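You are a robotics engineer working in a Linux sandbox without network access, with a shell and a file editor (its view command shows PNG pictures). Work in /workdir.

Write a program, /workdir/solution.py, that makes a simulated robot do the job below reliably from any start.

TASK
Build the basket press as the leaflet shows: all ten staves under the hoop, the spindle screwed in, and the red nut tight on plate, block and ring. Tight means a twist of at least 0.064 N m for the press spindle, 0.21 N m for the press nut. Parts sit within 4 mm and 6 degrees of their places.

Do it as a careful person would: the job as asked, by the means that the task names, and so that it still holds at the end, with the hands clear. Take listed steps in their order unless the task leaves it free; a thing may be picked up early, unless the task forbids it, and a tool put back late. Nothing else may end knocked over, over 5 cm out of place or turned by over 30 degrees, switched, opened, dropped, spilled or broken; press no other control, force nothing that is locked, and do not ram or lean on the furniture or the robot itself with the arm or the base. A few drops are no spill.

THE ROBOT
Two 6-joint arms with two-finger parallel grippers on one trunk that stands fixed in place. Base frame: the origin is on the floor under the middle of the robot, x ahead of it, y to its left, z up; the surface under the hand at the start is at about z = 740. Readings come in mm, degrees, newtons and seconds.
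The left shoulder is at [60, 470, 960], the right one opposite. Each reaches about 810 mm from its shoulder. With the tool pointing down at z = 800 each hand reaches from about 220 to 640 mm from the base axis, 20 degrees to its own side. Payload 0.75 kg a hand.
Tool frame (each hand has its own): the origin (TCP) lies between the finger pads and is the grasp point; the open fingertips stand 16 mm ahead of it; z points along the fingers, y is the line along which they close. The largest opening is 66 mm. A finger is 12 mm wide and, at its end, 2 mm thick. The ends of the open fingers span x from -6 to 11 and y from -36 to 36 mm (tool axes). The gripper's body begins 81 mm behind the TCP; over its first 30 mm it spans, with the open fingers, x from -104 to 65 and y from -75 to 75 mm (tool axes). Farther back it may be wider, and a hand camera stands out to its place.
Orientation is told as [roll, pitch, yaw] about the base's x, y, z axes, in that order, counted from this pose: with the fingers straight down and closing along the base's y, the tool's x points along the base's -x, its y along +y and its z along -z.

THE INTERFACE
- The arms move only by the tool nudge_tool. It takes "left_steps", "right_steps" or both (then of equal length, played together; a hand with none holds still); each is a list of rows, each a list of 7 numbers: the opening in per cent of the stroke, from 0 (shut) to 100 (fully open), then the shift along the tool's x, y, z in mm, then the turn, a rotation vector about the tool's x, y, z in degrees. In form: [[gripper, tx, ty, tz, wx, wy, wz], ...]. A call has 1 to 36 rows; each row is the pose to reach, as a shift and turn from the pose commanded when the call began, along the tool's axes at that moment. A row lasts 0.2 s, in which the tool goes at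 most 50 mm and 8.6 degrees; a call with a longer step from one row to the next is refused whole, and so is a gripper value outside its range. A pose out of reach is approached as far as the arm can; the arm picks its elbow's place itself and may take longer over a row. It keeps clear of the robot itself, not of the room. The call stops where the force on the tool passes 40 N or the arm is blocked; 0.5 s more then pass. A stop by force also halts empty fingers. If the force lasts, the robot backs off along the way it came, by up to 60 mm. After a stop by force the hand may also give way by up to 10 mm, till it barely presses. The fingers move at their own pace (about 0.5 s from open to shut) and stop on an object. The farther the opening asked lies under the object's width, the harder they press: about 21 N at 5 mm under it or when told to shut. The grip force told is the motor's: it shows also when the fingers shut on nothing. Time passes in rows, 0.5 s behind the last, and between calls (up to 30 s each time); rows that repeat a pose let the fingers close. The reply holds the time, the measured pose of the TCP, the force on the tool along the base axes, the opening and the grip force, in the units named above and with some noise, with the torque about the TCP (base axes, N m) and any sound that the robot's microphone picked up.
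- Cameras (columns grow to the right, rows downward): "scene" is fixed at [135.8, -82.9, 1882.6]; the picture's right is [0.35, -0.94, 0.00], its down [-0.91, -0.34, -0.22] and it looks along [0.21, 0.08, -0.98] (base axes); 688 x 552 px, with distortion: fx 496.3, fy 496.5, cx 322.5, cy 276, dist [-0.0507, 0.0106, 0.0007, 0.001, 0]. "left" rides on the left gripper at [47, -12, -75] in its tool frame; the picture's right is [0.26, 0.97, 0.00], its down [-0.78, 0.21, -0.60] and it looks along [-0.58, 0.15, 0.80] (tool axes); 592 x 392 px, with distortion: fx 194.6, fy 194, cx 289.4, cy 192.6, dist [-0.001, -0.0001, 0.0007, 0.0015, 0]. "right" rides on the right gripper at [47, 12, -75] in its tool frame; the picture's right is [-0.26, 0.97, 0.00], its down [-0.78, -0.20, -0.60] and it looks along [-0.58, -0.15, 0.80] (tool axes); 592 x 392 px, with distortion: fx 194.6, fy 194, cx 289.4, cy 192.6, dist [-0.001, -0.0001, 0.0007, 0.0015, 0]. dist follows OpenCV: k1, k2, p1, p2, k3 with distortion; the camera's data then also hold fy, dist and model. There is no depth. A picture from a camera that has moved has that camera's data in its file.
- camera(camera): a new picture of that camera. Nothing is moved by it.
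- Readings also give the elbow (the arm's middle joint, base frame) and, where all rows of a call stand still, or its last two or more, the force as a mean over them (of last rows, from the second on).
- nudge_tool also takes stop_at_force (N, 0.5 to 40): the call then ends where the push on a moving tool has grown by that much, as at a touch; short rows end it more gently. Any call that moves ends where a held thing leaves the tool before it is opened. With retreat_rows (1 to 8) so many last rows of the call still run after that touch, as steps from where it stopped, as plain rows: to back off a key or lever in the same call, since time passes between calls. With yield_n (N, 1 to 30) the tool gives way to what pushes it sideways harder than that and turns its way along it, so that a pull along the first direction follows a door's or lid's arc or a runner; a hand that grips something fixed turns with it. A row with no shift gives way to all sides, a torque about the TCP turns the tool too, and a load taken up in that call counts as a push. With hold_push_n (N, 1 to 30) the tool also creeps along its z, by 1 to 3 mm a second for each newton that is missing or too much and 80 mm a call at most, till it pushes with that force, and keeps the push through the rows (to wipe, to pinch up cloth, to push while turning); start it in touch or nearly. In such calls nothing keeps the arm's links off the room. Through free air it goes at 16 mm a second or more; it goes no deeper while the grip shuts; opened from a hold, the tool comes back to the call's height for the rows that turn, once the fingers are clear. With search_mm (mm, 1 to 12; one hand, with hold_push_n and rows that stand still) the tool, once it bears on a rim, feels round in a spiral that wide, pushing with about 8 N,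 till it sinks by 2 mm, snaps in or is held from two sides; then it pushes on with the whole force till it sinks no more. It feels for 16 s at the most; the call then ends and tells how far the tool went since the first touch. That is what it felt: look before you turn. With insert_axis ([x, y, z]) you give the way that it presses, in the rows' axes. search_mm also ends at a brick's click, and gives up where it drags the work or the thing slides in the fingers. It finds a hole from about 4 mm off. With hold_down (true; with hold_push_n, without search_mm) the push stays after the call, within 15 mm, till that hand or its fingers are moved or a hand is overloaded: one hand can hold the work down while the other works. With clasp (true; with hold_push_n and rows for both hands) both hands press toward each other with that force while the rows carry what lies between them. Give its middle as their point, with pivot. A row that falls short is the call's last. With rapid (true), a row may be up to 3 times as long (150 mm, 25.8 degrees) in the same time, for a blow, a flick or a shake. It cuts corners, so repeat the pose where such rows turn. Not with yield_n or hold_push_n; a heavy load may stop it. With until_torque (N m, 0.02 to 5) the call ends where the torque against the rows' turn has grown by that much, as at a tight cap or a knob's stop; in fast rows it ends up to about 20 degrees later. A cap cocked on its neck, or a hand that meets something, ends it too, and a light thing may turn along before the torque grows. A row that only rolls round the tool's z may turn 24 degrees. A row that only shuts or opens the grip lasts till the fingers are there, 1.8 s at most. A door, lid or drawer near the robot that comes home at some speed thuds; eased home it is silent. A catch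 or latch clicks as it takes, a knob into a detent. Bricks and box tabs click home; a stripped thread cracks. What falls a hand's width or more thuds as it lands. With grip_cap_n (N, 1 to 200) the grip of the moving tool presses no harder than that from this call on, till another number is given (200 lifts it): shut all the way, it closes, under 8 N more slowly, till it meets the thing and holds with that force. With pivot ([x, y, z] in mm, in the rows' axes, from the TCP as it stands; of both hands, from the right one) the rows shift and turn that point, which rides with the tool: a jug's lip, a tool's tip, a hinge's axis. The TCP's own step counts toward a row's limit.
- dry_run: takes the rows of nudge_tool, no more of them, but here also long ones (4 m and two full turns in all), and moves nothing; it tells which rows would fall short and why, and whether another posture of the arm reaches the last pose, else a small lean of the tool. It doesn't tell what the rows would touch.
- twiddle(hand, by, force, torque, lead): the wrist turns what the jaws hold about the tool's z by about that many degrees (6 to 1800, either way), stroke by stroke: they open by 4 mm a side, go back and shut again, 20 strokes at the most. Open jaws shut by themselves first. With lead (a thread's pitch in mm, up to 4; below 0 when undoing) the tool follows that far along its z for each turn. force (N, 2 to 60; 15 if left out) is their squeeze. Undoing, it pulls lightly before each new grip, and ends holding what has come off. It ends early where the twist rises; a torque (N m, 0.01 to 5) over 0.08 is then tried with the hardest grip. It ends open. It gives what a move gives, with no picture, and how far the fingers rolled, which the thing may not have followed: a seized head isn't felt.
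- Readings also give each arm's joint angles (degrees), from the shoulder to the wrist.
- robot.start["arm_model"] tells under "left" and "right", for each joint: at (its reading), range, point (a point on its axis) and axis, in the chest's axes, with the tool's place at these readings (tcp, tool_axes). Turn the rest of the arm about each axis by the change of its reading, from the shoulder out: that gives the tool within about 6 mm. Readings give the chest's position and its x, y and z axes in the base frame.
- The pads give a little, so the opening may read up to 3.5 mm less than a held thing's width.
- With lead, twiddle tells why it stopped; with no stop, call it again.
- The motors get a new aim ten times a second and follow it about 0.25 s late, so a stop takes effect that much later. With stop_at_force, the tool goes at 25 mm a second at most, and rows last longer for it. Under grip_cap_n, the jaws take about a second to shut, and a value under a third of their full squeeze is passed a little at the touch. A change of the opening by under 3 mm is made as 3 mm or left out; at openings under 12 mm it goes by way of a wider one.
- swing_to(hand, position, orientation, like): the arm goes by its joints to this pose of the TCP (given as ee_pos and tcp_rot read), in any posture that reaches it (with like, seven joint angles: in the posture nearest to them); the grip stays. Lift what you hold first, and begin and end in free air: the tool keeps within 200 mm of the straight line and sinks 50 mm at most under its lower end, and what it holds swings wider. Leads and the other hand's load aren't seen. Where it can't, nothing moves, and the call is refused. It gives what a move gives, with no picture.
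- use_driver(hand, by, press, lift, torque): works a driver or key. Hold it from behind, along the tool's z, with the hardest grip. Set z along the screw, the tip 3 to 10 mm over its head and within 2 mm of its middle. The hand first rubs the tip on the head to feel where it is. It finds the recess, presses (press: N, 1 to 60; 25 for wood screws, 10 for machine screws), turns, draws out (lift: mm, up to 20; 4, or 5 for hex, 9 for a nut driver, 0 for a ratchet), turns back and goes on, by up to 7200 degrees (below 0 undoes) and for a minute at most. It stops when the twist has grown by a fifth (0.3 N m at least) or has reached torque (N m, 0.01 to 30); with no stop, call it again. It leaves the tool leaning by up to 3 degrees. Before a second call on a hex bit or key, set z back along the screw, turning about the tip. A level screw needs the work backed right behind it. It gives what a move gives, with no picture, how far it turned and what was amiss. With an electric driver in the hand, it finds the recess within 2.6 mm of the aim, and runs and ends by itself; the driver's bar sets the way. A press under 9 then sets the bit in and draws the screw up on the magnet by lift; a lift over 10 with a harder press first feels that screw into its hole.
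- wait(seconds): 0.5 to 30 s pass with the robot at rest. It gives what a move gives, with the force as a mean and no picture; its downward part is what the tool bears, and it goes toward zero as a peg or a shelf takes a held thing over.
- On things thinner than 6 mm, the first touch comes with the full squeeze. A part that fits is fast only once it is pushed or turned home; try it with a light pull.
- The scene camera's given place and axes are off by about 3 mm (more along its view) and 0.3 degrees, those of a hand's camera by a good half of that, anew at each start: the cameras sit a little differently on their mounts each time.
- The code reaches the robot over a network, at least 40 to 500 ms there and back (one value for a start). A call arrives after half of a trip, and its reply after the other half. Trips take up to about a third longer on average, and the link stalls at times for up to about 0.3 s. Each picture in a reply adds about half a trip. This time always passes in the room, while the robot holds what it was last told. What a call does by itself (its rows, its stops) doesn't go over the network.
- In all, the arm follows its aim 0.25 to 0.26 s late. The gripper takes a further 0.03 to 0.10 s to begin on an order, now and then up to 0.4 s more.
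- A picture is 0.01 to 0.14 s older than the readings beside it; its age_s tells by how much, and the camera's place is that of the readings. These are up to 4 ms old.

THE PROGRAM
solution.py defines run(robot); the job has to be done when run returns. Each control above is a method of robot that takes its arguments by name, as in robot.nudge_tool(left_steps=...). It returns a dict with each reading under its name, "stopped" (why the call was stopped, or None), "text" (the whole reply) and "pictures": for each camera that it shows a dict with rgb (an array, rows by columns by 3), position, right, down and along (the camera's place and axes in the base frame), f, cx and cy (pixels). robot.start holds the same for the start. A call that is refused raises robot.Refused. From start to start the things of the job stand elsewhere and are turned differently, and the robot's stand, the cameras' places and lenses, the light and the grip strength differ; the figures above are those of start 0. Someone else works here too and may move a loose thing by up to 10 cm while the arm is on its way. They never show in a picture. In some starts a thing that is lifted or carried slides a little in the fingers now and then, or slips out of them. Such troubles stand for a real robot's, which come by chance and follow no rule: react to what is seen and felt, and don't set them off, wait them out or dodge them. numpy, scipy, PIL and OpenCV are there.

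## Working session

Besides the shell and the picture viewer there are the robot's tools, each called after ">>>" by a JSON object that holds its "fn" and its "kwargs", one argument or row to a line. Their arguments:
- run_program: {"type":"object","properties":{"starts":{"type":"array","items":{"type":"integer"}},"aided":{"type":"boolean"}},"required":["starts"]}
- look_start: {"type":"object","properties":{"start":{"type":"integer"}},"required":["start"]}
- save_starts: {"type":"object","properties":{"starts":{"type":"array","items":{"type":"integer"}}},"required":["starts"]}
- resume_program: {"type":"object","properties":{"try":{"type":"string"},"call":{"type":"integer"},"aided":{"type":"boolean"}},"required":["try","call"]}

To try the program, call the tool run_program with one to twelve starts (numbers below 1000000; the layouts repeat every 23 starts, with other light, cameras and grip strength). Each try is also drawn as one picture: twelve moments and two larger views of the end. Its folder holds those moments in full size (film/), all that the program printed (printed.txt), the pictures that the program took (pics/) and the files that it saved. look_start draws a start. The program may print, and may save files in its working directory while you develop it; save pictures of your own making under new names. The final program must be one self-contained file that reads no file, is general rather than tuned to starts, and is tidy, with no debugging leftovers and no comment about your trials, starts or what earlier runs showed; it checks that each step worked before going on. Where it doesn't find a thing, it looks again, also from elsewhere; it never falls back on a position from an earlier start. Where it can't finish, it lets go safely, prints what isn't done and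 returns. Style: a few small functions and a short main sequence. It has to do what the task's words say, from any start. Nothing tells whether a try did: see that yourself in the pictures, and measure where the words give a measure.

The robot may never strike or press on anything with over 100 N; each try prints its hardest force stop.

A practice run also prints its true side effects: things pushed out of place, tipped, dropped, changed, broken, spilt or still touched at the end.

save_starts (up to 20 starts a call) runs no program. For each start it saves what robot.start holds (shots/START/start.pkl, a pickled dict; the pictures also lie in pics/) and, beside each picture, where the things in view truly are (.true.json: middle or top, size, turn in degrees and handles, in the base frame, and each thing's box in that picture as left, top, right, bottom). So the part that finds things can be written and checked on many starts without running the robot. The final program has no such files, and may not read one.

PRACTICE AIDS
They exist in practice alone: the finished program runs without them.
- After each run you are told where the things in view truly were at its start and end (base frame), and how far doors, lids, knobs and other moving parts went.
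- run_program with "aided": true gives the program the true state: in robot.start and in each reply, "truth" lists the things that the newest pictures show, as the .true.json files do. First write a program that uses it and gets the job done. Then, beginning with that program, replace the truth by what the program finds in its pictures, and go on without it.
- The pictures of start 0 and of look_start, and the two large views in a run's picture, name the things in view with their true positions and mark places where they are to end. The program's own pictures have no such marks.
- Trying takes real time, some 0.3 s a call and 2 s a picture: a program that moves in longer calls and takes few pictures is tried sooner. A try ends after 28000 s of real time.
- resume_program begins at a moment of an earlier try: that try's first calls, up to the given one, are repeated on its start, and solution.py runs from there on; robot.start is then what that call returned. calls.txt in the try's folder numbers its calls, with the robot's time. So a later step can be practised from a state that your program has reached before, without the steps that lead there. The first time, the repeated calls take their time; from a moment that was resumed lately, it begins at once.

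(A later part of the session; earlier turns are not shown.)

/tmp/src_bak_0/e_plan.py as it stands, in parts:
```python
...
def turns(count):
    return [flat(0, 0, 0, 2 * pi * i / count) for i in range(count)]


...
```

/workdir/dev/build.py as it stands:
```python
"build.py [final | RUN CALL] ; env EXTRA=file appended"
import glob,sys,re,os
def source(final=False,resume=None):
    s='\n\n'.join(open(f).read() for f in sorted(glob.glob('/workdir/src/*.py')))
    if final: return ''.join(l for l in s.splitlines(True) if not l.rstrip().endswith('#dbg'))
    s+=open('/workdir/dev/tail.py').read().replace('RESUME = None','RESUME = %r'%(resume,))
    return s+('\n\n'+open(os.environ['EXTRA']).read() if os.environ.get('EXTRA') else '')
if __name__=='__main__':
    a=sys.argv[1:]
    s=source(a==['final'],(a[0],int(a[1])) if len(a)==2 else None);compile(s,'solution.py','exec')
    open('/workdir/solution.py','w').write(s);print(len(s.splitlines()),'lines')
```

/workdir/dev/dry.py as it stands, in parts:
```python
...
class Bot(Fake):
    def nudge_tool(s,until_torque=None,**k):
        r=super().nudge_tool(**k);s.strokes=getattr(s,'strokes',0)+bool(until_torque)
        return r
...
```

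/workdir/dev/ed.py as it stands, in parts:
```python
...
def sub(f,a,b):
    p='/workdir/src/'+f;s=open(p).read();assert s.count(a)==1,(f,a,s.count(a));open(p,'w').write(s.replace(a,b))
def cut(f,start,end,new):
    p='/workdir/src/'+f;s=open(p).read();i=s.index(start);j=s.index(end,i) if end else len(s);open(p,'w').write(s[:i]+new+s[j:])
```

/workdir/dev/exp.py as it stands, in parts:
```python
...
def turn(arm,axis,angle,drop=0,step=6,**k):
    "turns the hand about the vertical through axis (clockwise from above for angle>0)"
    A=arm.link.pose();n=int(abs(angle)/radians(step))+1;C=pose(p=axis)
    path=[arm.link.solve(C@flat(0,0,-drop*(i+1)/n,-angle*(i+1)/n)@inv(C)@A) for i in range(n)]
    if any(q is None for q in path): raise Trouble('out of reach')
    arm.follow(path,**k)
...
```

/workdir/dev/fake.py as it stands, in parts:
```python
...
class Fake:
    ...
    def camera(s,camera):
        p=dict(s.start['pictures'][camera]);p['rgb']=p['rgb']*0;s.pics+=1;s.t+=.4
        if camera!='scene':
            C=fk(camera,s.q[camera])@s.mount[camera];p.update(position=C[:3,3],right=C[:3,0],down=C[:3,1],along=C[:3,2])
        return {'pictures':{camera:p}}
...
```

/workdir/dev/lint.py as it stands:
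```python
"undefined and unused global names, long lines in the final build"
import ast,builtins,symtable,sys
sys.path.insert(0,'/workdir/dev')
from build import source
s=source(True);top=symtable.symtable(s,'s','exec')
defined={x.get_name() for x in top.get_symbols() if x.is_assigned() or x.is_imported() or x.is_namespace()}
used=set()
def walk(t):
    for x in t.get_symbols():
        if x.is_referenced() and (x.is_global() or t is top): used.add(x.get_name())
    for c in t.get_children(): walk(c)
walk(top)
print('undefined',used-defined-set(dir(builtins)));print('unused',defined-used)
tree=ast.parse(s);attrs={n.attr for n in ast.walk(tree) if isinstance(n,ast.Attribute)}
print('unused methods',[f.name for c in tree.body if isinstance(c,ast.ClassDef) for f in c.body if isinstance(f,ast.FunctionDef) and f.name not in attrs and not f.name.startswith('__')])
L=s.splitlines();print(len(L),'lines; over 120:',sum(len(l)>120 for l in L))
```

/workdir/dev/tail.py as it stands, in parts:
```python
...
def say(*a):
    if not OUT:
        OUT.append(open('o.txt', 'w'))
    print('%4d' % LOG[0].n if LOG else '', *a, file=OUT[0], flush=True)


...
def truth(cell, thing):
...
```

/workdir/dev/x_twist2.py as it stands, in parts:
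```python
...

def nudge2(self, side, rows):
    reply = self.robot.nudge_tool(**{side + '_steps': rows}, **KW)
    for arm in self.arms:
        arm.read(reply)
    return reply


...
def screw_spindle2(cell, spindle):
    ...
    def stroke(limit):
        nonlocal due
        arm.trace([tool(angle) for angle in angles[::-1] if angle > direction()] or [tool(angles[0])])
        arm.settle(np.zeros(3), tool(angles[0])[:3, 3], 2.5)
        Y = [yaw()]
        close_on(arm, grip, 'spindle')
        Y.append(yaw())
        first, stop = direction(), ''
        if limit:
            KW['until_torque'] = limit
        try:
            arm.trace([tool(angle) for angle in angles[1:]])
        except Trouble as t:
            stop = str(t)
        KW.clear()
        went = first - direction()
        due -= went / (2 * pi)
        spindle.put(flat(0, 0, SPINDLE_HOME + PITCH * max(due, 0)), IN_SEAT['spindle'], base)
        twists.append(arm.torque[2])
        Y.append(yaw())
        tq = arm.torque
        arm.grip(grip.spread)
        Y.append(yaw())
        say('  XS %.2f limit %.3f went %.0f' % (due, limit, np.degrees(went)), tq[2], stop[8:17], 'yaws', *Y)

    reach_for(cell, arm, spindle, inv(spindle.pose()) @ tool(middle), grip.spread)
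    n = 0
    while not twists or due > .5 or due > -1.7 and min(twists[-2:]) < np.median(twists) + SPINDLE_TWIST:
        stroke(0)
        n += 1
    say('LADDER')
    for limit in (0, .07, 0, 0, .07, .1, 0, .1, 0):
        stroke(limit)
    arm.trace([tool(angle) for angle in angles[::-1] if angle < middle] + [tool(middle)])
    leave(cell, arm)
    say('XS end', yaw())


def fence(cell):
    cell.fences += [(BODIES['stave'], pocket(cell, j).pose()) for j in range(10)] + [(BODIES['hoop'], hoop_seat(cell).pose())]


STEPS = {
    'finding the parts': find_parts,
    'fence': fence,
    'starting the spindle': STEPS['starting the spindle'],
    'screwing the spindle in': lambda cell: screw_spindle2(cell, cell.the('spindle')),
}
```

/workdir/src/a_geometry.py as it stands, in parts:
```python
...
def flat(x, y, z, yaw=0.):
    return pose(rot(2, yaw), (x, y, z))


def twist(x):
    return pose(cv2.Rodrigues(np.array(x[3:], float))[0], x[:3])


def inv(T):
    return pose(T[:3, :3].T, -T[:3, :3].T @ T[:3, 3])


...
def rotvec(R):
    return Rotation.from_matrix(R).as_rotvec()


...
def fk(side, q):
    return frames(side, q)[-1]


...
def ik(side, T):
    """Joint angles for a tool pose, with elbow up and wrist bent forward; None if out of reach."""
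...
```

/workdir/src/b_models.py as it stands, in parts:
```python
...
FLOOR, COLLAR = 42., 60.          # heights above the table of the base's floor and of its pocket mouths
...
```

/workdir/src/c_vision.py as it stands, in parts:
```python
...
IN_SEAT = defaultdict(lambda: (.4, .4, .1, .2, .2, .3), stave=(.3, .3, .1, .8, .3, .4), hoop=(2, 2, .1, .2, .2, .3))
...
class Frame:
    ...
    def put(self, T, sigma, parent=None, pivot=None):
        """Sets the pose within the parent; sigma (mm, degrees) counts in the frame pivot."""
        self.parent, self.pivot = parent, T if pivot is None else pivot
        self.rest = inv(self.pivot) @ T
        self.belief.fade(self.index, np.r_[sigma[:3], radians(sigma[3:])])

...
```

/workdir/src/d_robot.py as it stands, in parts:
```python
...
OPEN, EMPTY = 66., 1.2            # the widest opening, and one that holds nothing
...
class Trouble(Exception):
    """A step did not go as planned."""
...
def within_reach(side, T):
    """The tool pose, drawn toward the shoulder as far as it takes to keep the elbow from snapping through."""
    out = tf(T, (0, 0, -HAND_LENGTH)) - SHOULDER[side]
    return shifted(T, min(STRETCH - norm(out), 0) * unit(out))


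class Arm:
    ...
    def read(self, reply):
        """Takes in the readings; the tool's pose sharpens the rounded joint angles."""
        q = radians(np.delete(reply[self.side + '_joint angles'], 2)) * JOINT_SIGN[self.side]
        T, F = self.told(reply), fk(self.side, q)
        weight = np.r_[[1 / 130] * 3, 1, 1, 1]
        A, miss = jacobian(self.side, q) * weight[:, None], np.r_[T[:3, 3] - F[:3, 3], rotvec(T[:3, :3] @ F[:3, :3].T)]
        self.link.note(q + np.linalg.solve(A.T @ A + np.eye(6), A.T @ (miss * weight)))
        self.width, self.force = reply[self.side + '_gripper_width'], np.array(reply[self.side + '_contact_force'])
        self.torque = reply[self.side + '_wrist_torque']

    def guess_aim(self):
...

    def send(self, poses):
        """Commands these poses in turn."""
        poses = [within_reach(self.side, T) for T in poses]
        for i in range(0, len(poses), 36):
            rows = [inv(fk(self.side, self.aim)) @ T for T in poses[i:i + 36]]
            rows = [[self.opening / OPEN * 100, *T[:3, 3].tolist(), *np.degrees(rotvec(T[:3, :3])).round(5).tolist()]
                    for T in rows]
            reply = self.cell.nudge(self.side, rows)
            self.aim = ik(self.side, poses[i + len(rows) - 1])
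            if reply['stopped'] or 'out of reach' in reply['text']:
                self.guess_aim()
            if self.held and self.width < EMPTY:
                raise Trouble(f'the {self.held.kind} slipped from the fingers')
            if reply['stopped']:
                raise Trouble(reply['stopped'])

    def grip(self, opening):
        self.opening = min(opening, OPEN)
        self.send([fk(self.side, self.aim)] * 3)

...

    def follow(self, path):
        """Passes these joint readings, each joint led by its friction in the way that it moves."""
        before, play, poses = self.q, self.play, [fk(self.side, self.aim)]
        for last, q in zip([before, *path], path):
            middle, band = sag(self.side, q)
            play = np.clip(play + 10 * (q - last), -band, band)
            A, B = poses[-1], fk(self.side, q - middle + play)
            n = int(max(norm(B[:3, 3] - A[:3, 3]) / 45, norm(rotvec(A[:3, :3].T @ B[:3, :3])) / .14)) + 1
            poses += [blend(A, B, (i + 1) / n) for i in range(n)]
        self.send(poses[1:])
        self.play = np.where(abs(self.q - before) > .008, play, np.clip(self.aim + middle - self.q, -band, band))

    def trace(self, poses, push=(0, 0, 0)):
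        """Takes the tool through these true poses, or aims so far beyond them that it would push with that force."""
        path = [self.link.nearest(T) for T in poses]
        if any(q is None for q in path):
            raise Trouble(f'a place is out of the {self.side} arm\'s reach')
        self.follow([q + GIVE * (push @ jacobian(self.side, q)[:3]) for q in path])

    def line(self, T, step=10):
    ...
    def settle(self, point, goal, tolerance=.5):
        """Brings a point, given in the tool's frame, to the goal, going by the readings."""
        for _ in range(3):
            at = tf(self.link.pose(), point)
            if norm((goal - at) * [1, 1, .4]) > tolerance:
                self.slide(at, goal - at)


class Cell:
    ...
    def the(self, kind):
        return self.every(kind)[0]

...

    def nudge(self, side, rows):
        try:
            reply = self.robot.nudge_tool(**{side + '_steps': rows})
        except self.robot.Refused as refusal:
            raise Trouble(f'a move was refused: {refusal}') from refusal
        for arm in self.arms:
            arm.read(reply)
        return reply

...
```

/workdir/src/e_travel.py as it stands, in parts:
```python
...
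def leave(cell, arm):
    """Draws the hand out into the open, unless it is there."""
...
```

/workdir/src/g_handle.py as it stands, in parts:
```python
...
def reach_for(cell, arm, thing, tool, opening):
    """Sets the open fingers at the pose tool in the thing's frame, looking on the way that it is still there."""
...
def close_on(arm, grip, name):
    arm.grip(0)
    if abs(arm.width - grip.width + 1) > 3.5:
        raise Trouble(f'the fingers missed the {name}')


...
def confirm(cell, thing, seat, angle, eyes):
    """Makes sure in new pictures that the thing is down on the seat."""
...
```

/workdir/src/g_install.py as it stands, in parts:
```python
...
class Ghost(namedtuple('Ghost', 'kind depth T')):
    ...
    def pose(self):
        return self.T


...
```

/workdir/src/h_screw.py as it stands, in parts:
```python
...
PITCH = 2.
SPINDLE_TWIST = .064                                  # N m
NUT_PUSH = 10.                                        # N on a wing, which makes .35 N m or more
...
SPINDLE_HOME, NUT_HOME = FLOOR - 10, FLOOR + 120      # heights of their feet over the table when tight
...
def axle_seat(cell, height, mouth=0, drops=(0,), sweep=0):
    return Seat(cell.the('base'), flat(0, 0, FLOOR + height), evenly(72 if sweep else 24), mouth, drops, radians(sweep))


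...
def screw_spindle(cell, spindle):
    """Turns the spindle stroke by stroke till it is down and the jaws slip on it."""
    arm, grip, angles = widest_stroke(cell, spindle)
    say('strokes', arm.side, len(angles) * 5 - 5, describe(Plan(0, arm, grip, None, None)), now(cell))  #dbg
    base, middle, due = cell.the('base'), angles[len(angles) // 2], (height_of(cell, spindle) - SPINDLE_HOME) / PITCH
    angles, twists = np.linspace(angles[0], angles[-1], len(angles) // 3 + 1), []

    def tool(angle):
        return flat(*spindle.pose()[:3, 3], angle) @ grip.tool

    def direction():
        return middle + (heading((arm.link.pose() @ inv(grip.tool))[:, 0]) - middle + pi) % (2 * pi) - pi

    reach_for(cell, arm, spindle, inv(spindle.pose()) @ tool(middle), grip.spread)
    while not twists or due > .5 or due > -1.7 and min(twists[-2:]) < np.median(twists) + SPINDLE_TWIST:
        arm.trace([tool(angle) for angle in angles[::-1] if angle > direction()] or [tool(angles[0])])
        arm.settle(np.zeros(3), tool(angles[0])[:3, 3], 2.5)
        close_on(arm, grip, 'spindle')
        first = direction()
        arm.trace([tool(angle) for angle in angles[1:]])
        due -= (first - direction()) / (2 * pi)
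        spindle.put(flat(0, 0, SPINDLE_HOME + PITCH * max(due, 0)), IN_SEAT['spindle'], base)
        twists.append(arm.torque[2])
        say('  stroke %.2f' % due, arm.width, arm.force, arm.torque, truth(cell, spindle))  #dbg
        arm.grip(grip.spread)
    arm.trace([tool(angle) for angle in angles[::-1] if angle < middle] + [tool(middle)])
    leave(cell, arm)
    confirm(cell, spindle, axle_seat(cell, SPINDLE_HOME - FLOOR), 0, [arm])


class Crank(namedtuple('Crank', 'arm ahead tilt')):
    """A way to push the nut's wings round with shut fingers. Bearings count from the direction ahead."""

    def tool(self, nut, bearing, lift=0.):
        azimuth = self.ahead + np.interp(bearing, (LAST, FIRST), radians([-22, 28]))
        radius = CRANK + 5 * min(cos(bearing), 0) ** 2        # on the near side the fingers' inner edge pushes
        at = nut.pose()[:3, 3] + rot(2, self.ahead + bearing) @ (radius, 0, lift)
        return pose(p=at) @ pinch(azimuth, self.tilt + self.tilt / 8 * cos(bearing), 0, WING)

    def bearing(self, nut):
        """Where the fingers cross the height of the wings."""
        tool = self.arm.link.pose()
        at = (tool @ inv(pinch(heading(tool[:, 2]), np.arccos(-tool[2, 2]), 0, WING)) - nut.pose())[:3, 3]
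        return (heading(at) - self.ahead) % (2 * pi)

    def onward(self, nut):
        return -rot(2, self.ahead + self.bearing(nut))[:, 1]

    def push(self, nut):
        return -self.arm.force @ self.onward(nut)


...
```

```bash
cd /workdir && export OMP_NUM_THREADS=1 OPENBLAS_NUM_THREADS=1 && cp -r src /tmp/src_bak_15 && cat dev/ed.py && python3 - <<'EOF'
import sys; sys.path.insert(0,'dev')
from ed import *
sub('d_robot.py','''    def send(self, poses):
        """Commands these poses in turn."""''','''    def send(self, poses, **stops):
        """Commands these poses in turn."""''')
sub('d_robot.py','reply = self.cell.nudge(self.side, rows)','reply = self.cell.nudge(self.side, rows, **stops)')
sub('d_robot.py','def follow(self, path):','def follow(self, path, **stops):')
sub('d_robot.py','''        self.send(poses[1:])
        self.play = np.where(abs(self.q - before) > .008''','''        self.send(poses[1:], **stops)
        self.play = np.where(abs(self.q - before) > .008''')
sub('d_robot.py','def trace(self, poses, push=(0, 0, 0)):','def trace(self, poses, push=(0, 0, 0), **stops):')
sub('d_robot.py','''[:3]) for q in path])
''','''[:3]) for q in path], **stops)

    def wring(self, poses, twist):
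        """Traces the poses till the twist against them has grown by that much. Returns whether it has."""
        try:
            self.trace(poses, until_torque=twist)
        except Trouble as stop:
            if 'torque grew' in str(stop):
                return True
            raise
        return False
''')
sub('d_robot.py','''    def nudge(self, side, rows):
        try:
            reply = self.robot.nudge_tool(**{side + '_steps': rows})''','''    def nudge(self, side, rows, **stops):
        try:
            reply = self.robot.nudge_tool(**{side + '_steps': rows}, **stops)''')
sub('d_robot.py','''        self.torque = reply[self.side + '_wrist_torque']
''','''        self.torque = reply[self.side + '_wrist_torque']  #dbg
''')
sub('h_screw.py','SPINDLE_TWIST = .064                                  # N m','''SPINDLE_TWIST = .075                                  # N m that show it tight, a little over what is asked
ANY_TWIST = 1.                                        # N m, far more than the jaws hold on it''')
sub('h_screw.py','''    """Turns the spindle stroke by stroke till it is down and the jaws slip on it."""''','''    """Turns the spindle stroke by stroke till it is down and tight, and then on till the jaws slip on it."""''')
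sub('h_screw.py','''    angles, twists = np.linspace(angles[0], angles[-1], len(angles) // 3 + 1), []
''','''    angles = np.linspace(angles[0], angles[-1], len(angles) // 3 + 1)
''')
s=open('src/h_screw.py').read()
a=s.index("    reach_for(cell, arm, spindle, inv(spindle.pose()) @ tool(middle), grip.spread)")
b=s.index("class Crank")
s=s[:a]+'''    def stroke(twist):
        nonlocal due
        arm.trace([tool(angle) for angle in angles[::-1] if angle > direction()] or [tool(angles[0])])
        arm.settle(np.zeros(3), tool(angles[0])[:3, 3], 2.5)
        close_on(arm, grip, 'spindle')
        first = direction()
        reached = arm.wring([tool(angle) for angle in angles[1:]], twist)
        due -= (first - direction()) / (2 * pi)
        spindle.put(flat(0, 0, SPINDLE_HOME + PITCH * max(due, 0)), IN_SEAT['spindle'], base)
        say('  stroke %.2f' % due, 'FELT' * reached, arm.width, arm.force, arm.torque, truth(cell, spindle))  #dbg
        arm.grip(grip.spread)
        return reached

    reach_for(cell, arm, spindle, inv(spindle.pose()) @ tool(middle), grip.spread)
    while due > 1:
        stroke(ANY_TWIST)
    while not (tight := stroke(SPINDLE_TWIST)) and due > -1.7:
        continue
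    stroke(ANY_TWIST)
    arm.trace([tool(angle) for angle in angles[::-1] if angle < middle] + [tool(middle)])
    leave(cell, arm)
    confirm(cell, spindle, axle_seat(cell, SPINDLE_HOME - FLOOR), 0, [arm])
    if not tight:
        raise Trouble('the spindle does not feel tight')


'''+s[b:]
open('src/h_screw.py','w').write(s)
EOF
grep -n "torque" src/*.py; grep -n "def confirm" -A22 src/g_*.py; python3 --version
```

```text
import re
def sub(f,a,b):
    p='/workdir/src/'+f;s=open(p).read();assert s.count(a)==1,(f,a,s.count(a));open(p,'w').write(s.replace(a,b))
def cut(f,start,end,new):
    p='/workdir/src/'+f;s=open(p).read();i=s.index(start);j=s.index(end,i) if end else len(s);open(p,'w').write(s[:i]+new+s[j:])
src/a_geometry.py:125:    """The torque of the arm's weight on each joint, in units of hand weight times metres."""
src/d_robot.py:53:        self.torque = reply[self.side + '_wrist_torque']  #dbg
src/d_robot.py:105:            self.trace(poses, until_torque=twist)
src/d_robot.py:107:            if 'torque grew' in str(stop):
src/h_screw.py:63:        say('  stroke %.2f' % due, 'FELT' * reached, arm.width, arm.force, arm.torque, truth(cell, spindle))  #dbg
src/g_handle.py:194:def confirm(cell, thing, seat, angle, eyes):
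src/g_handle.py-195-    """Makes sure in new pictures that the thing is down on the seat."""
src/g_handle.py-196-    there, play = seat.local @ flat(0, 0, 0, angle), IN_SEAT[thing.kind] if seat.parent else ON_TABLE
src/g_handle.py-197-    sigma = np.add(play, (0, 0, 0, 1.5 * (thing.kind == 'stave'), 0, 10 * (thing.kind == 'nut')))
src/g_handle.py-198-    thing.put(there, sigma, seat.parent)
src/g_handle.py-199-    views = sight(cell, eyes, seat.parent, thing)[0]
src/g_handle.py-200-    share = guess(views, thing, [(there, sigma + (0, 0, z, 0, 0, 0), seat.parent) for z in (0, 6)], 1)
src/g_handle.py-201-    share = share if share > SEEN else refit(views, [thing], [thing])
src/g_handle.py-202-    say('  placed', err(thing.pose(), seat.pose(0, angle)), truth(cell, thing))  #dbg
src/g_handle.py-203-    if share < SEEN or not seat.under(thing):
src/g_handle.py-204-        raise Trouble(f'the {thing.kind} is not in its place')
src/g_handle.py-205-    thing.put(shifted(thing.local(), (there - thing.local())[2, 3] * UP), play, seat.parent)
src/g_handle.py-206-
src/g_handle.py-207-
src/g_handle.py-208-def best_end(cell, arm, seat, tool=None):
src/g_handle.py-209-    """The best way to bring the held part to the seat, as it lies in the fingers now or with the tool as given."""
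src/g_handle.py-210-    grip = arm.held.grip._replace(tool=inv(arm.held.local()) if tool is None else tool)
src/g_handle.py-211-    return roomiest(Space(cell, arm, loaded=False), grip, rated(arm, gives(seat, grip)), np.inf)
src/g_handle.py-212-
src/g_handle.py-213-
src/g_handle.py-214-def show(cell, arm):
src/g_handle.py-215-    """Holds the part out in the open for the other hand's camera, which sees how it leans."""
src/g_handle.py-216-    end = best_end(cell, arm, OFFER._replace(angles=evenly(24)))
Python 3.13.15
```

```bash
cd /workdir && export OMP_NUM_THREADS=1 OPENBLAS_NUM_THREADS=1 && python3 - <<'EOF'
import sys; sys.path.insert(0,'dev')
from ed import *
sub('h_screw.py','''ANY_TWIST = 1.                                        # N m, far more than the jaws hold on it
''','')
cut('h_screw.py','    def stroke(twist):','    arm.trace([tool(angle) for angle in angles[::-1] if angle < middle]','''    def stroke(twist=0):
        """Takes a new grip and turns, all the way or up to that twist. Returns whether the twist was reached."""
        nonlocal due
        arm.trace([tool(angle) for angle in angles[::-1] if angle > direction()] or [tool(angles[0])])
        arm.settle(np.zeros(3), tool(angles[0])[:3, 3], 2.5)
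        close_on(arm, grip, 'spindle')
        first, poses = direction(), [tool(angle) for angle in angles[1:]]
        reached = arm.wring(poses, twist) if twist else arm.trace(poses)
        due -= (first - direction()) / (2 * pi)
        spindle.put(flat(0, 0, SPINDLE_HOME + PITCH * max(due, 0)), IN_SEAT['spindle'], base)
        say('  stroke %.2f' % due, 'FELT' if reached else '', arm.width, arm.force, arm.torque, truth(cell, spindle))  #dbg
        arm.grip(grip.spread)
        return reached

    reach_for(cell, arm, spindle, inv(spindle.pose()) @ tool(middle), grip.spread)
    while not tight and due > -1.7:
        tight = stroke(SPINDLE_TWIST if due < 1 else 0)
    stroke()
    while due > -.4:
        stroke()
''')
sub('h_screw.py','''    angles = np.linspace(angles[0], angles[-1], len(angles) // 3 + 1)
''','''    angles, tight = np.linspace(angles[0], angles[-1], len(angles) // 3 + 1), False
''')
EOF
python3 dev/lint.py; sed -n 36,80p src/h_screw.py; python3 dev/build.py 060_start134 576; grep -n "^ *576\b\|^576" runs/060_start134/calls.txt | head -2 | cut -c1-200
```

```text
undefined set()
unused {'run'}
unused methods []
2449 lines; over 120: 0
        raise Trouble('neither hand can turn the spindle')
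    return best[1:]


def screw_spindle(cell, spindle):
    """Turns the spindle stroke by stroke till it is down and tight, and then on till the jaws slip on it."""
    arm, grip, angles = widest_stroke(cell, spindle)
    say('strokes', arm.side, len(angles) * 5 - 5, describe(Plan(0, arm, grip, None, None)), now(cell))  #dbg
    base, middle, due = cell.the('base'), angles[len(angles) // 2], (height_of(cell, spindle) - SPINDLE_HOME) / PITCH
    angles, tight = np.linspace(angles[0], angles[-1], len(angles) // 3 + 1), False

    def tool(angle):
        return flat(*spindle.pose()[:3, 3], angle) @ grip.tool

    def direction():
        return middle + (heading((arm.link.pose() @ inv(grip.tool))[:, 0]) - middle + pi) % (2 * pi) - pi

    def stroke(twist=0):
        """Takes a new grip and turns, all the way or up to that twist. Returns whether the twist was reached."""
        nonlocal due
        arm.trace([tool(angle) for angle in angles[::-1] if angle > direction()] or [tool(angles[0])])
        arm.settle(np.zeros(3), tool(angles[0])[:3, 3], 2.5)
        close_on(arm, grip, 'spindle')
        first, poses = direction(), [tool(angle) for angle in angles[1:]]
        reached = arm.wring(poses, twist) if twist else arm.trace(poses)
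        due -= (first - direction()) / (2 * pi)
        spindle.put(flat(0, 0, SPINDLE_HOME + PITCH * max(due, 0)), IN_SEAT['spindle'], base)
        say('  stroke %.2f' % due, 'FELT' if reached else '', arm.width, arm.force, arm.torque, truth(cell, spindle))  #dbg
        arm.grip(grip.spread)
        return reached

    reach_for(cell, arm, spindle, inv(spindle.pose()) @ tool(middle), grip.spread)
    while not tight and due > -1.7:
        tight = stroke(SPINDLE_TWIST if due < 1 else 0)
    stroke()
    while due > -.4:
        stroke()
    arm.trace([tool(angle) for angle in angles[::-1] if angle < middle] + [tool(middle)])
    leave(cell, arm)
    confirm(cell, spindle, axle_seat(cell, SPINDLE_HOME - FLOOR), 0, [arm])
    if not tight:
        raise Trouble('the spindle does not feel tight')


class Crank(namedtuple('Crank', 'arm ahead tilt')):
2613 lines
576:576 1104.9 s camera
```

>>> {"fn": "resume_program", "kwargs": {
  "try": "runs/060_start134",
  "call": 576
}}

```text
start 134: the program ran to its end; ended at 1847 s after 409 calls; force stops 0; side effects: none; picture: runs/063_start134/film.png
truly, at the start (base frame, mm): oak stave middle [469.0, 409.0, 800.0], turned -96.0 degrees; oak stave middle [464.0, 367.0, 800.0], turned -96.0 degrees; oak stave middle [460.0, 325.0, 800.0], turned -96.0 degrees; oak stave middle [456.0, 284.0, 800.0], turned -96.0 degrees; oak stave middle [452.0, 242.0, 800.0], turned -96.0 degrees; oak stave middle [548.0, 401.0, 800.0], turned -96.0 degrees; oak stave middle [544.0, 359.0, 800.0], turned -96.0 degrees; oak stave middle [540.0, 317.0, 800.0], turned -96.0 degrees; oak stave middle [536.0, 276.0, 800.0], turned -96.0 degrees; oak stave middle [531.0, 234.0, 800.0], turned -96.0 degrees; basket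 hoop middle [369.0, -122.0, 749.0], turned -144.0 degrees; press plate middle [617.0, -148.0, 784.0], turned -70.0 degrees; pressure block middle [583.0, -320.0, 751.0], turned 83.0 degrees; thrust ring middle [302.0, -289.0, 745.0], turned 79.0 degrees; press spindle middle [449.0, -339.0, 819.0], turned -103.0 degrees; press nut middle [377.0, 52.0, 753.0], turned 19.0 degrees
truly, at the end (base frame, mm): oak stave middle [527.0, -20.0, 832.0], turned 162.0 degrees; oak stave middle [563.0, -19.0, 832.0], turned 18.0 degrees; oak stave middle [527.0, 90.0, 832.0], turned -162.0 degrees; oak stave middle [500.0, 68.0, 832.0], turned -126.0 degrees; oak stave middle [603.0, 35.0, 832.0], turned -90.0 degrees; oak stave middle [499.0, 1.0, 832.0], turned 127.0 degrees; oak stave middle [591.0, 2.0, 832.0], turned 54.0 degrees; oak stave middle [591.0, 69.0, 832.0], turned 126.0 degrees; oak stave middle [563.0, 90.0, 832.0], turned 162.0 degrees; oak stave middle [487.0, 35.0, 832.0], turned 90.0 degrees; basket hoop middle [546.0, 36.0, 876.0], turned -122.0 degrees; press plate middle [545.0, 35.0, 826.0], turned -101.0 degrees; pressure block middle [545.0, 35.0, 881.0], turned 55.0 degrees; thrust ring middle [545.0, 35.0, 897.0], turned -6.0 degrees; press nut middle [545.0, 35.0, 915.0], turned 36.0 degrees; pressure gauge middle [468.0, 520.0, 790.0], turned -90.0 degrees
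The press is built.
```

```bash
cd /workdir && grep -E "stroke|REPLY|TROUBLE" runs/063_start134/o.txt | cut -c1-160 | tail -18; grep -E "stroke" runs/060_start134/o.txt | cut -c1-160 | sed -n 12,16p
```

```text
 595   stroke 3.95  12.8 [-1.4  0.   0.8] [0.04, -0.14, 0.05] 
 599   stroke 3.67  12.6 [-2.   0.5  0.5] [0.03, -0.05, 0.02] 
 603   stroke 3.39  12.8 [-2.4 -0.1 -0.3] [0.02, -0.17, 0.07] 
 607   stroke 3.11  12.8 [-2.9  0.4  0.4] [-0.08, -0.22, 0.05] 
 611   stroke 2.83  12.8 [-3.1 -0.1  0.6] [-0.1, -0.28, 0.03] 
 615   stroke 2.56  12.8 [-4.4  1.5  0.2] [0.09, -0.19, 0.03] 
 619   stroke 2.28  12.8 [-3.   1.4  0.3] [-0.08, -0.14, 0.08] 
 623   stroke 2.00  12.6 [-2.5  1.1  0.3] [-0.05, -0.18, 0.03] 
 627   stroke 1.72  12.8 [-3.6  2.4  0.6] [-0.04, -0.15, 0.05] 
 631   stroke 1.45  12.8 [-1.2  0.7 -0.4] [0.14, -0.11, 0.04] 
 636   stroke 1.17  12.8 [-0.9 -1.4  0.7] [0.01, -0.15, 0.05] 
 640   stroke 0.89  12.8 [-1.9  0.9 -0.4] [-0.1, -0.14, 0.02] 
 644   stroke 0.61  12.8 [-2.1  1.5  0.7] [-0.02, -0.15, 0.08] 
 648   stroke 0.33  12.6 [-2.1  0.  -0.4] [-0.05, -0.2, 0.07] 
 652   stroke 0.06  12.8 [-1.6 -1.  -0.6] [0.05, -0.2, 0.06] 
 656   REPLY nudge_tool stopped in row 13 (left hand): the torque grew by the amount asked; the commanded pose is now the measured one []
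 656   stroke -0.19 FELT 12.8 [0.9 0.2 4.3] [0.01, 0.12, -0.11] 
 661   stroke -0.46  12.6 [-2.8  1.3  3.1] [0.01, -0.01, 0.06] 
 629   stroke 1.44 12.8 [-2.   0.5 -0.1] [-0.08, -0.14, 0.06] 
 633   stroke 1.17 12.8 [-2.3  0.6  0. ] [-0.05, -0.22, 0.06] 
 637   stroke 0.89 12.8 [-1.8  1.1  0. ] [-0.05, -0.23, 0.02] 
 641   stroke 0.61 12.8 [-3.8  0.8 -0.3] [-0.05, -0.2, 0.02] 
 645   stroke 0.33 12.8 [-2.1 -0.1  0.8] [0.1, -0.11, 0.04] 
```

```bash
cd /workdir && export OMP_NUM_THREADS=1 OPENBLAS_NUM_THREADS=1 && python3 - <<'EOF'
s=open('dev/x_twist2.py').read()
s=s.replace('''def nudge2(self, side, rows):''','''def nudge2(self, side, rows, **k):''')
s=s[:s.index('def fence(cell)')]+'''STEPS['screwing the spindle in'] = lambda cell: (screw_spindle2(cell, cell.the('spindle')), say('DONE'), sys.exit())
'''
s=s.replace("while not twists or due > .5 or due > -1.7 and min(twists[-2:]) < np.median(twists) + SPINDLE_TWIST:","while due > -.7:")
s=s.replace("(0, .07, 0, 0, .07, .1, 0, .1, 0)","(.03, .05, .064, .08, .1, .12, 0, .064, 0, .08, 0, .1, 0)")
s=s.replace("say('  XS %.2f limit %.3f went %.0f' % (due, limit, np.degrees(went)), tq[2],","say('  XS %.2f limit %.3f went %.0f' % (due, limit, np.degrees(went)), tq[2], truth(cell, spindle),")
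s=s.replace("sys.exit())","STEPS.update({k: lambda cell: None for k in STEPS}))")
open('dev/x_twist3.py','w').write(s)
EOF
EXTRA=dev/x_twist3.py python3 dev/build.py 060_start134 576
```

```text
2686 lines
```

>>> {"fn": "resume_program", "kwargs": {
  "try": "runs/060_start134",
  "call": 576,
  "aided": true
}}

```text
start 134: the program ran to its end; ended at 1428 s after 215 calls; force stops 0; side effects: none; picture: runs/064_start134/film.png
truly, at the start (base frame, mm): oak stave middle [469.0, 409.0, 800.0], turned -96.0 degrees; oak stave middle [464.0, 367.0, 800.0], turned -96.0 degrees; oak stave middle [460.0, 325.0, 800.0], turned -96.0 degrees; oak stave middle [456.0, 284.0, 800.0], turned -96.0 degrees; oak stave middle [452.0, 242.0, 800.0], turned -96.0 degrees; oak stave middle [548.0, 401.0, 800.0], turned -96.0 degrees; oak stave middle [544.0, 359.0, 800.0], turned -96.0 degrees; oak stave middle [540.0, 317.0, 800.0], turned -96.0 degrees; oak stave middle [536.0, 276.0, 800.0], turned -96.0 degrees; oak stave middle [531.0, 234.0, 800.0], turned -96.0 degrees; basket hoop middle [369.0, -122.0, 749.0], turned -144.0 degrees; press plate middle [617.0, -148.0, 784.0], turned -70.0 degrees; pressure block middle [583.0, -320.0, 751.0], turned 83.0 degrees; thrust ring middle [302.0, -289.0, 745.0], turned 79.0 degrees; press spindle middle [449.0, -339.0, 819.0], turned -103.0 degrees; press nut middle [377.0, 52.0, 753.0], turned 19.0 degrees
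truly, at the end (base frame, mm): oak stave middle [527.0, -20.0, 832.0], turned 162.0 degrees; oak stave middle [563.0, -19.0, 832.0], turned 18.0 degrees; oak stave middle [527.0, 90.0, 832.0], turned -162.0 degrees; oak stave middle [500.0, 68.0, 832.0], turned -126.0 degrees; oak stave middle [603.0, 35.0, 832.0], turned -90.0 degrees; oak stave middle [499.0, 1.0, 832.0], turned 127.0 degrees; oak stave middle [591.0, 2.0, 832.0], turned 54.0 degrees; oak stave middle [591.0, 69.0, 832.0], turned 126.0 degrees; oak stave middle [563.0, 90.0, 832.0], turned 162.0 degrees; oak stave middle [487.0, 35.0, 832.0], turned 90.0 degrees; basket hoop middle [545.0, 36.0, 876.0], turned -122.0 degrees; press plate middle [617.0, -148.0, 784.0], turned -70.0 degrees; pressure block middle [583.0, -320.0, 751.0], turned 83.0 degrees; thrust ring middle [302.0, -289.0, 745.0], turned 79.0 degrees; press spindle middle [545.0, 35.0, 845.0], turned -105.0 degrees; press nut middle [377.0, 52.0, 753.0], turned 19.0 degrees
The press is built.
```

```bash
cd /workdir && grep -E "XS|LADDER" runs/064_start134/o.txt | grep -v "yaws - - - -" | sed -E 's/XS //; s/limit //; s/\.0( |$)/\1/g; s/TRUE//; s/tilt 0//' | cut -c1-150; ls runs/064_start134/pics | tail -8
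```

```text
 649   0.34 0.000 went 100 0.06  [545.  35. 846.] yaw 60  (mine [-2.5  1.2 -0.1])  yaws - - 60 60
 657   0.06 0.000 went 100 0.06  [545.  35. 845.] yaw -40  (mine [-2.5  1.2  0.3])  yaws 60 59 -40 -40
 665   -0.22 0.000 went 100 0.04  [545.  35. 845.] yaw -105  (mine [-2.5  1.2  0.2])  yaws -40 -41 -105 -105
 673   -0.50 0.000 went 100 0.06  [545.  35. 845.] yaw -105  (mine [-2.5  1.2  0.2])  yaws -105 -105 -105 -105
 681   -0.77 0.000 went 100 -0.01  [545.  35. 845.] yaw -105  (mine [-2.5  1.2  0.2])  yaws -105 -105 -105 -105
 681 LADDER
 689   -0.82 0.030 went 18 -0.15  [545.  35. 845.] yaw -105  (mine [-2.5  1.2  0.2]) in row 4  yaws -105 -105 -105 -105
 698   -0.84 0.050 went 4 -0.14  [545.  35. 845.] yaw -99  (mine [-2.5  1.2  0.2]) in row 3  yaws -105 -105 -99 -99
 706   -0.89 0.064 went 18 -0.14  [545.  35. 845.] yaw -105  (mine [-2.5  1.2  0.2]) in row 4  yaws -99 -99 -105 -105
 714   -0.94 0.080 went 19 -0.13  [545.  35. 845.] yaw -105  (mine [-2.5  1.2  0.2]) in row 4  yaws -105 -105 -105 -105
 722   -1.00 0.100 went 21 -0.08  [545.  35. 845.] yaw -105  (mine [-2.5  1.2  0.2]) in row 5  yaws -105 -105 -105 -105
 730   -1.06 0.120 went 23 -0.04  [545.  35. 845.] yaw -105  (mine [-2.5  1.2  0.2]) in row 5  yaws -105 -105 -105 -105
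 738   -1.34 0.000 went 100 0.07  [545.  35. 845.] yaw -105  (mine [-2.5  1.2  0.2])  yaws -105 -105 -105 -105
 746   -1.35 0.064 went 3 -0.1  [545.  35. 845.] yaw -100  (mine [-2.5  1.2  0.2]) in row 2  yaws -105 -105 -100 -100
 754   -1.62 0.000 went 99 0.06  [545.  35. 845.] yaw -105  (mine [-2.5  1.2  0.2])  yaws -100 -100 -105 -105
 762   -1.68 0.080 went 20 -0.12  [545.  35. 845.] yaw -105  (mine [-2.5  1.2  0.2]) in row 5  yaws -105 -105 -105 -105
 770   -1.95 0.000 went 100 0.08  [545.  35. 845.] yaw -105  (mine [-2.5  1.2  0.2])  yaws -105 -105 -105 -105
 778   -2.20 0.100 went 90 -0.11  [545.  35. 845.] yaw -105  (mine [-2.5  1.2  0.2]) in row 14 yaws -105 -105 -105 -105
 786   -2.48 0.000 went 100 -0.04  [545.  35. 845.] yaw -105  (mine [-2.5  1.2  0.2])  yaws -105 -105 -105 -105
 789 end -105
834_left.json
834_left.png
836_left.json
836_left.png
838_left.json
838_left.png
841_left.json
841_left.png
```

```bash
cd /workdir && export OMP_NUM_THREADS=1 OPENBLAS_NUM_THREADS=1 && python3 - <<'EOF'
import sys; sys.path.insert(0,'dev')
from ed import *
cut('d_robot.py','    def send(self, poses, **stops):','            self.aim = ik(','''    def send(self, poses, release=None, **stops):
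        """Commands these poses in turn. With release, the fingers open that far over the last third of the way."""
        poses = [within_reach(self.side, T) for T in poses]
        openings = [self.opening] * (2 * len(poses) // 3) + [release or self.opening] * len(poses)
        self.opening = openings[-1]
        for i in range(0, len(poses), 36):
            rows = [inv(fk(self.side, self.aim)) @ T for T in poses[i:i + 36]]
            rows = [[opening / OPEN * 100, *T[:3, 3].tolist(), *np.degrees(rotvec(T[:3, :3])).round(5).tolist()]
                    for opening, T in zip(openings[i:], rows)]
            reply = self.cell.nudge(self.side, rows, **stops)
''')
sub('d_robot.py','def follow(self, path, **stops):','def follow(self, path, **how):')
sub('d_robot.py','self.send(poses[1:], **stops)','self.send(poses[1:], **how)')
sub('d_robot.py','def trace(self, poses, push=(0, 0, 0), **stops):','def trace(self, poses, push=(0, 0, 0), **how):')
sub('d_robot.py','for q in path], **stops)','for q in path], **how)')
cut('d_robot.py','    def wring(','        except Trouble as stop:','''    def wring(self, poses, **how):
        """Traces the poses, and returns whether a twist against them has stopped that."""
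        try:
            self.trace(poses, **how)
''')
sub('h_screw.py','''    def stroke(twist=0):
        """Takes a new grip and turns, all the way or up to that twist. Returns whether the twist was reached."""''','''    def stroke(**how):
        """Takes a new grip and turns. Returns whether the twist has stopped it."""''')
sub('h_screw.py','''        first, poses = direction(), [tool(angle) for angle in angles[1:]]
        reached = arm.wring(poses, twist) if twist else arm.trace(poses)
''','''        first = direction()
        reached = arm.wring([tool(angle) for angle in angles[1:]], **how)
''')
sub('h_screw.py','''        tight = stroke(SPINDLE_TWIST if due < 1 else 0)
    stroke()
    while due > -.4:
        stroke()
''','''        tight = stroke(until_torque=SPINDLE_TWIST) if due < 1 else stroke()
    while due > -.2:
        stroke()
    stroke(release=grip.spread)                       # letting go on the move keeps the arm's recoil from undoing it
''')
EOF
python3 dev/lint.py; sed -n 56,112p src/d_robot.py
cat > dev/x_spin.py <<'EOF'
def peek(cell, tag):
    for cam in ('left', 'right', 'scene'):
        cell.robot.camera(camera=cam)
        f = [t for t in cell.robot.truth if t['name'] == 'press spindle']
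        if f:
            return say('PEEK', tag, cam, f[0]['centre'], f[0]['yaw'])
    say('PEEK', tag, 'unseen')


for _k, _f in list(STEPS.items()):
    STEPS[_k] = lambda cell, k=_k, f=_f: (f(cell), peek(cell, k))
_find_wing = find_wing


def find_wing(cell, crank, nut):
    r = _find_wing(cell, crank, nut)
    say('PEEK wing', truth(cell, cell.the('spindle')))
    return r
EOF
EXTRA=dev/x_spin.py python3 dev/build.py 060_start134 576
```

```text
undefined set()
unused {'run'}
unused methods []
2451 lines; over 120: 0
        self.aim, self.play = self.q - sag(self.side, self.q)[0], np.zeros(6)

    def send(self, poses, release=None, **stops):
        """Commands these poses in turn. With release, the fingers open that far over the last third of the way."""
        poses = [within_reach(self.side, T) for T in poses]
        openings = [self.opening] * (2 * len(poses) // 3) + [release or self.opening] * len(poses)
        self.opening = openings[-1]
        for i in range(0, len(poses), 36):
            rows = [inv(fk(self.side, self.aim)) @ T for T in poses[i:i + 36]]
            rows = [[opening / OPEN * 100, *T[:3, 3].tolist(), *np.degrees(rotvec(T[:3, :3])).round(5).tolist()]
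                    for opening, T in zip(openings[i:], rows)]
            reply = self.cell.nudge(self.side, rows, **stops)
            self.aim = ik(self.side, poses[i + len(rows) - 1])
            if reply['stopped'] or 'out of reach' in reply['text']:
                self.guess_aim()
            if self.held and self.width < EMPTY:
                raise Trouble(f'the {self.held.kind} slipped from the fingers')
            if reply['stopped']:
                raise Trouble(reply['stopped'])

    def grip(self, opening):
        self.opening = min(opening, OPEN)
        self.send([fk(self.side, self.aim)] * 3)

    def shift(self, by):
        """Shifts the command alone, to take back a push."""
        if norm(by) > 2:
            self.send([shifted(fk(self.side, self.aim), by)])

    def follow(self, path, **how):
        """Passes these joint readings, each joint led by its friction in the way that it moves."""
        before, play, poses = self.q, self.play, [fk(self.side, self.aim)]
        for last, q in zip([before, *path], path):
            middle, band = sag(self.side, q)
            play = np.clip(play + 10 * (q - last), -band, band)
            A, B = poses[-1], fk(self.side, q - middle + play)
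            n = int(max(norm(B[:3, 3] - A[:3, 3]) / 45, norm(rotvec(A[:3, :3].T @ B[:3, :3])) / .14)) + 1
            poses += [blend(A, B, (i + 1) / n) for i in range(n)]
        self.send(poses[1:], **how)
        self.play = np.where(abs(self.q - before) > .008, play, np.clip(self.aim + middle - self.q, -band, band))

    def trace(self, poses, push=(0, 0, 0), **how):
        """Takes the tool through these true poses, or aims so far beyond them that it would push with that force."""
        path = [self.link.nearest(T) for T in poses]
        if any(q is None for q in path):
            raise Trouble(f'a place is out of the {self.side} arm\'s reach')
        self.follow([q + GIVE * (push @ jacobian(self.side, q)[:3]) for q in path], **how)

    def wring(self, poses, **how):
        """Traces the poses, and returns whether a twist against them has stopped that."""
        try:
            self.trace(poses, **how)
        except Trouble as stop:
            if 'torque grew' in str(stop):
                return True
            raise
        return False
2635 lines
```

```bash
cd /workdir && export OMP_NUM_THREADS=1 OPENBLAS_NUM_THREADS=1 && python3 - <<'EOF'
import sys; sys.path.insert(0,'dev')
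from ed import *
sub('d_robot.py','''        openings = [self.opening] * (2 * len(poses) // 3) + [release or self.opening] * len(poses)
        self.opening = openings[-1]
''','''        before, self.opening = self.opening, release or self.opening
        openings = [before if i < len(poses) * 2 // 3 else self.opening for i in range(len(poses))]
''')
EOF
python3 dev/lint.py; EXTRA=dev/x_spin.py python3 dev/build.py 060_start134 576
```

```text
undefined set()
unused {'run'}
unused methods []
2451 lines; over 120: 0
2635 lines
```

>>> {"fn": "resume_program", "kwargs": {
  "try": "runs/060_start134",
  "call": 576,
  "aided": true
}}

```text
start 134: the program ran to its end; ended at 2114 s after 519 calls; force stops 0; side effects: none; picture: runs/065_start134/film.png
truly, at the start (base frame, mm): oak stave middle [469.0, 409.0, 800.0], turned -96.0 degrees; oak stave middle [464.0, 367.0, 800.0], turned -96.0 degrees; oak stave middle [460.0, 325.0, 800.0], turned -96.0 degrees; oak stave middle [456.0, 284.0, 800.0], turned -96.0 degrees; oak stave middle [452.0, 242.0, 800.0], turned -96.0 degrees; oak stave middle [548.0, 401.0, 800.0], turned -96.0 degrees; oak stave middle [544.0, 359.0, 800.0], turned -96.0 degrees; oak stave middle [540.0, 317.0, 800.0], turned -96.0 degrees; oak stave middle [536.0, 276.0, 800.0], turned -96.0 degrees; oak stave middle [531.0, 234.0, 800.0], turned -96.0 degrees; basket hoop middle [369.0, -122.0, 749.0], turned -144.0 degrees; press plate middle [617.0, -148.0, 784.0], turned -70.0 degrees; pressure block middle [583.0, -320.0, 751.0], turned 83.0 degrees; thrust ring middle [302.0, -289.0, 745.0], turned 79.0 degrees; press spindle middle [449.0, -339.0, 819.0], turned -103.0 degrees; press nut middle [377.0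, 52.0, 753.0], turned 19.0 degrees
truly, at the end (base frame, mm): oak stave middle [527.0, -20.0, 832.0], turned 162.0 degrees; oak stave middle [563.0, -19.0, 832.0], turned 18.0 degrees; oak stave middle [527.0, 90.0, 832.0], turned -162.0 degrees; oak stave middle [500.0, 68.0, 832.0], turned -126.0 degrees; oak stave middle [603.0, 35.0, 832.0], turned -90.0 degrees; oak stave middle [499.0, 1.0, 832.0], turned 127.0 degrees; oak stave middle [591.0, 2.0, 832.0], turned 54.0 degrees; oak stave middle [591.0, 69.0, 832.0], turned 126.0 degrees; oak stave middle [563.0, 90.0, 832.0], turned 162.0 degrees; oak stave middle [487.0, 35.0, 832.0], turned 90.0 degrees; basket hoop middle [545.0, 36.0, 876.0], turned -122.0 degrees; press plate middle [544.0, 35.0, 826.0], turned -103.0 degrees; pressure block middle [545.0, 35.0, 881.0], turned 55.0 degrees; thrust ring middle [545.0, 35.0, 897.0], turned -34.0 degrees; press nut middle [545.0, 35.0, 915.0], turned 42.0 degrees; pressure gauge middle [468.0, 520.0, 790.0], turned -90.0 degrees
Trouble with the ring: the ring slipped from the fingers.
Trouble with the ring: the ring slipped from the fingers.
The press is built.
```

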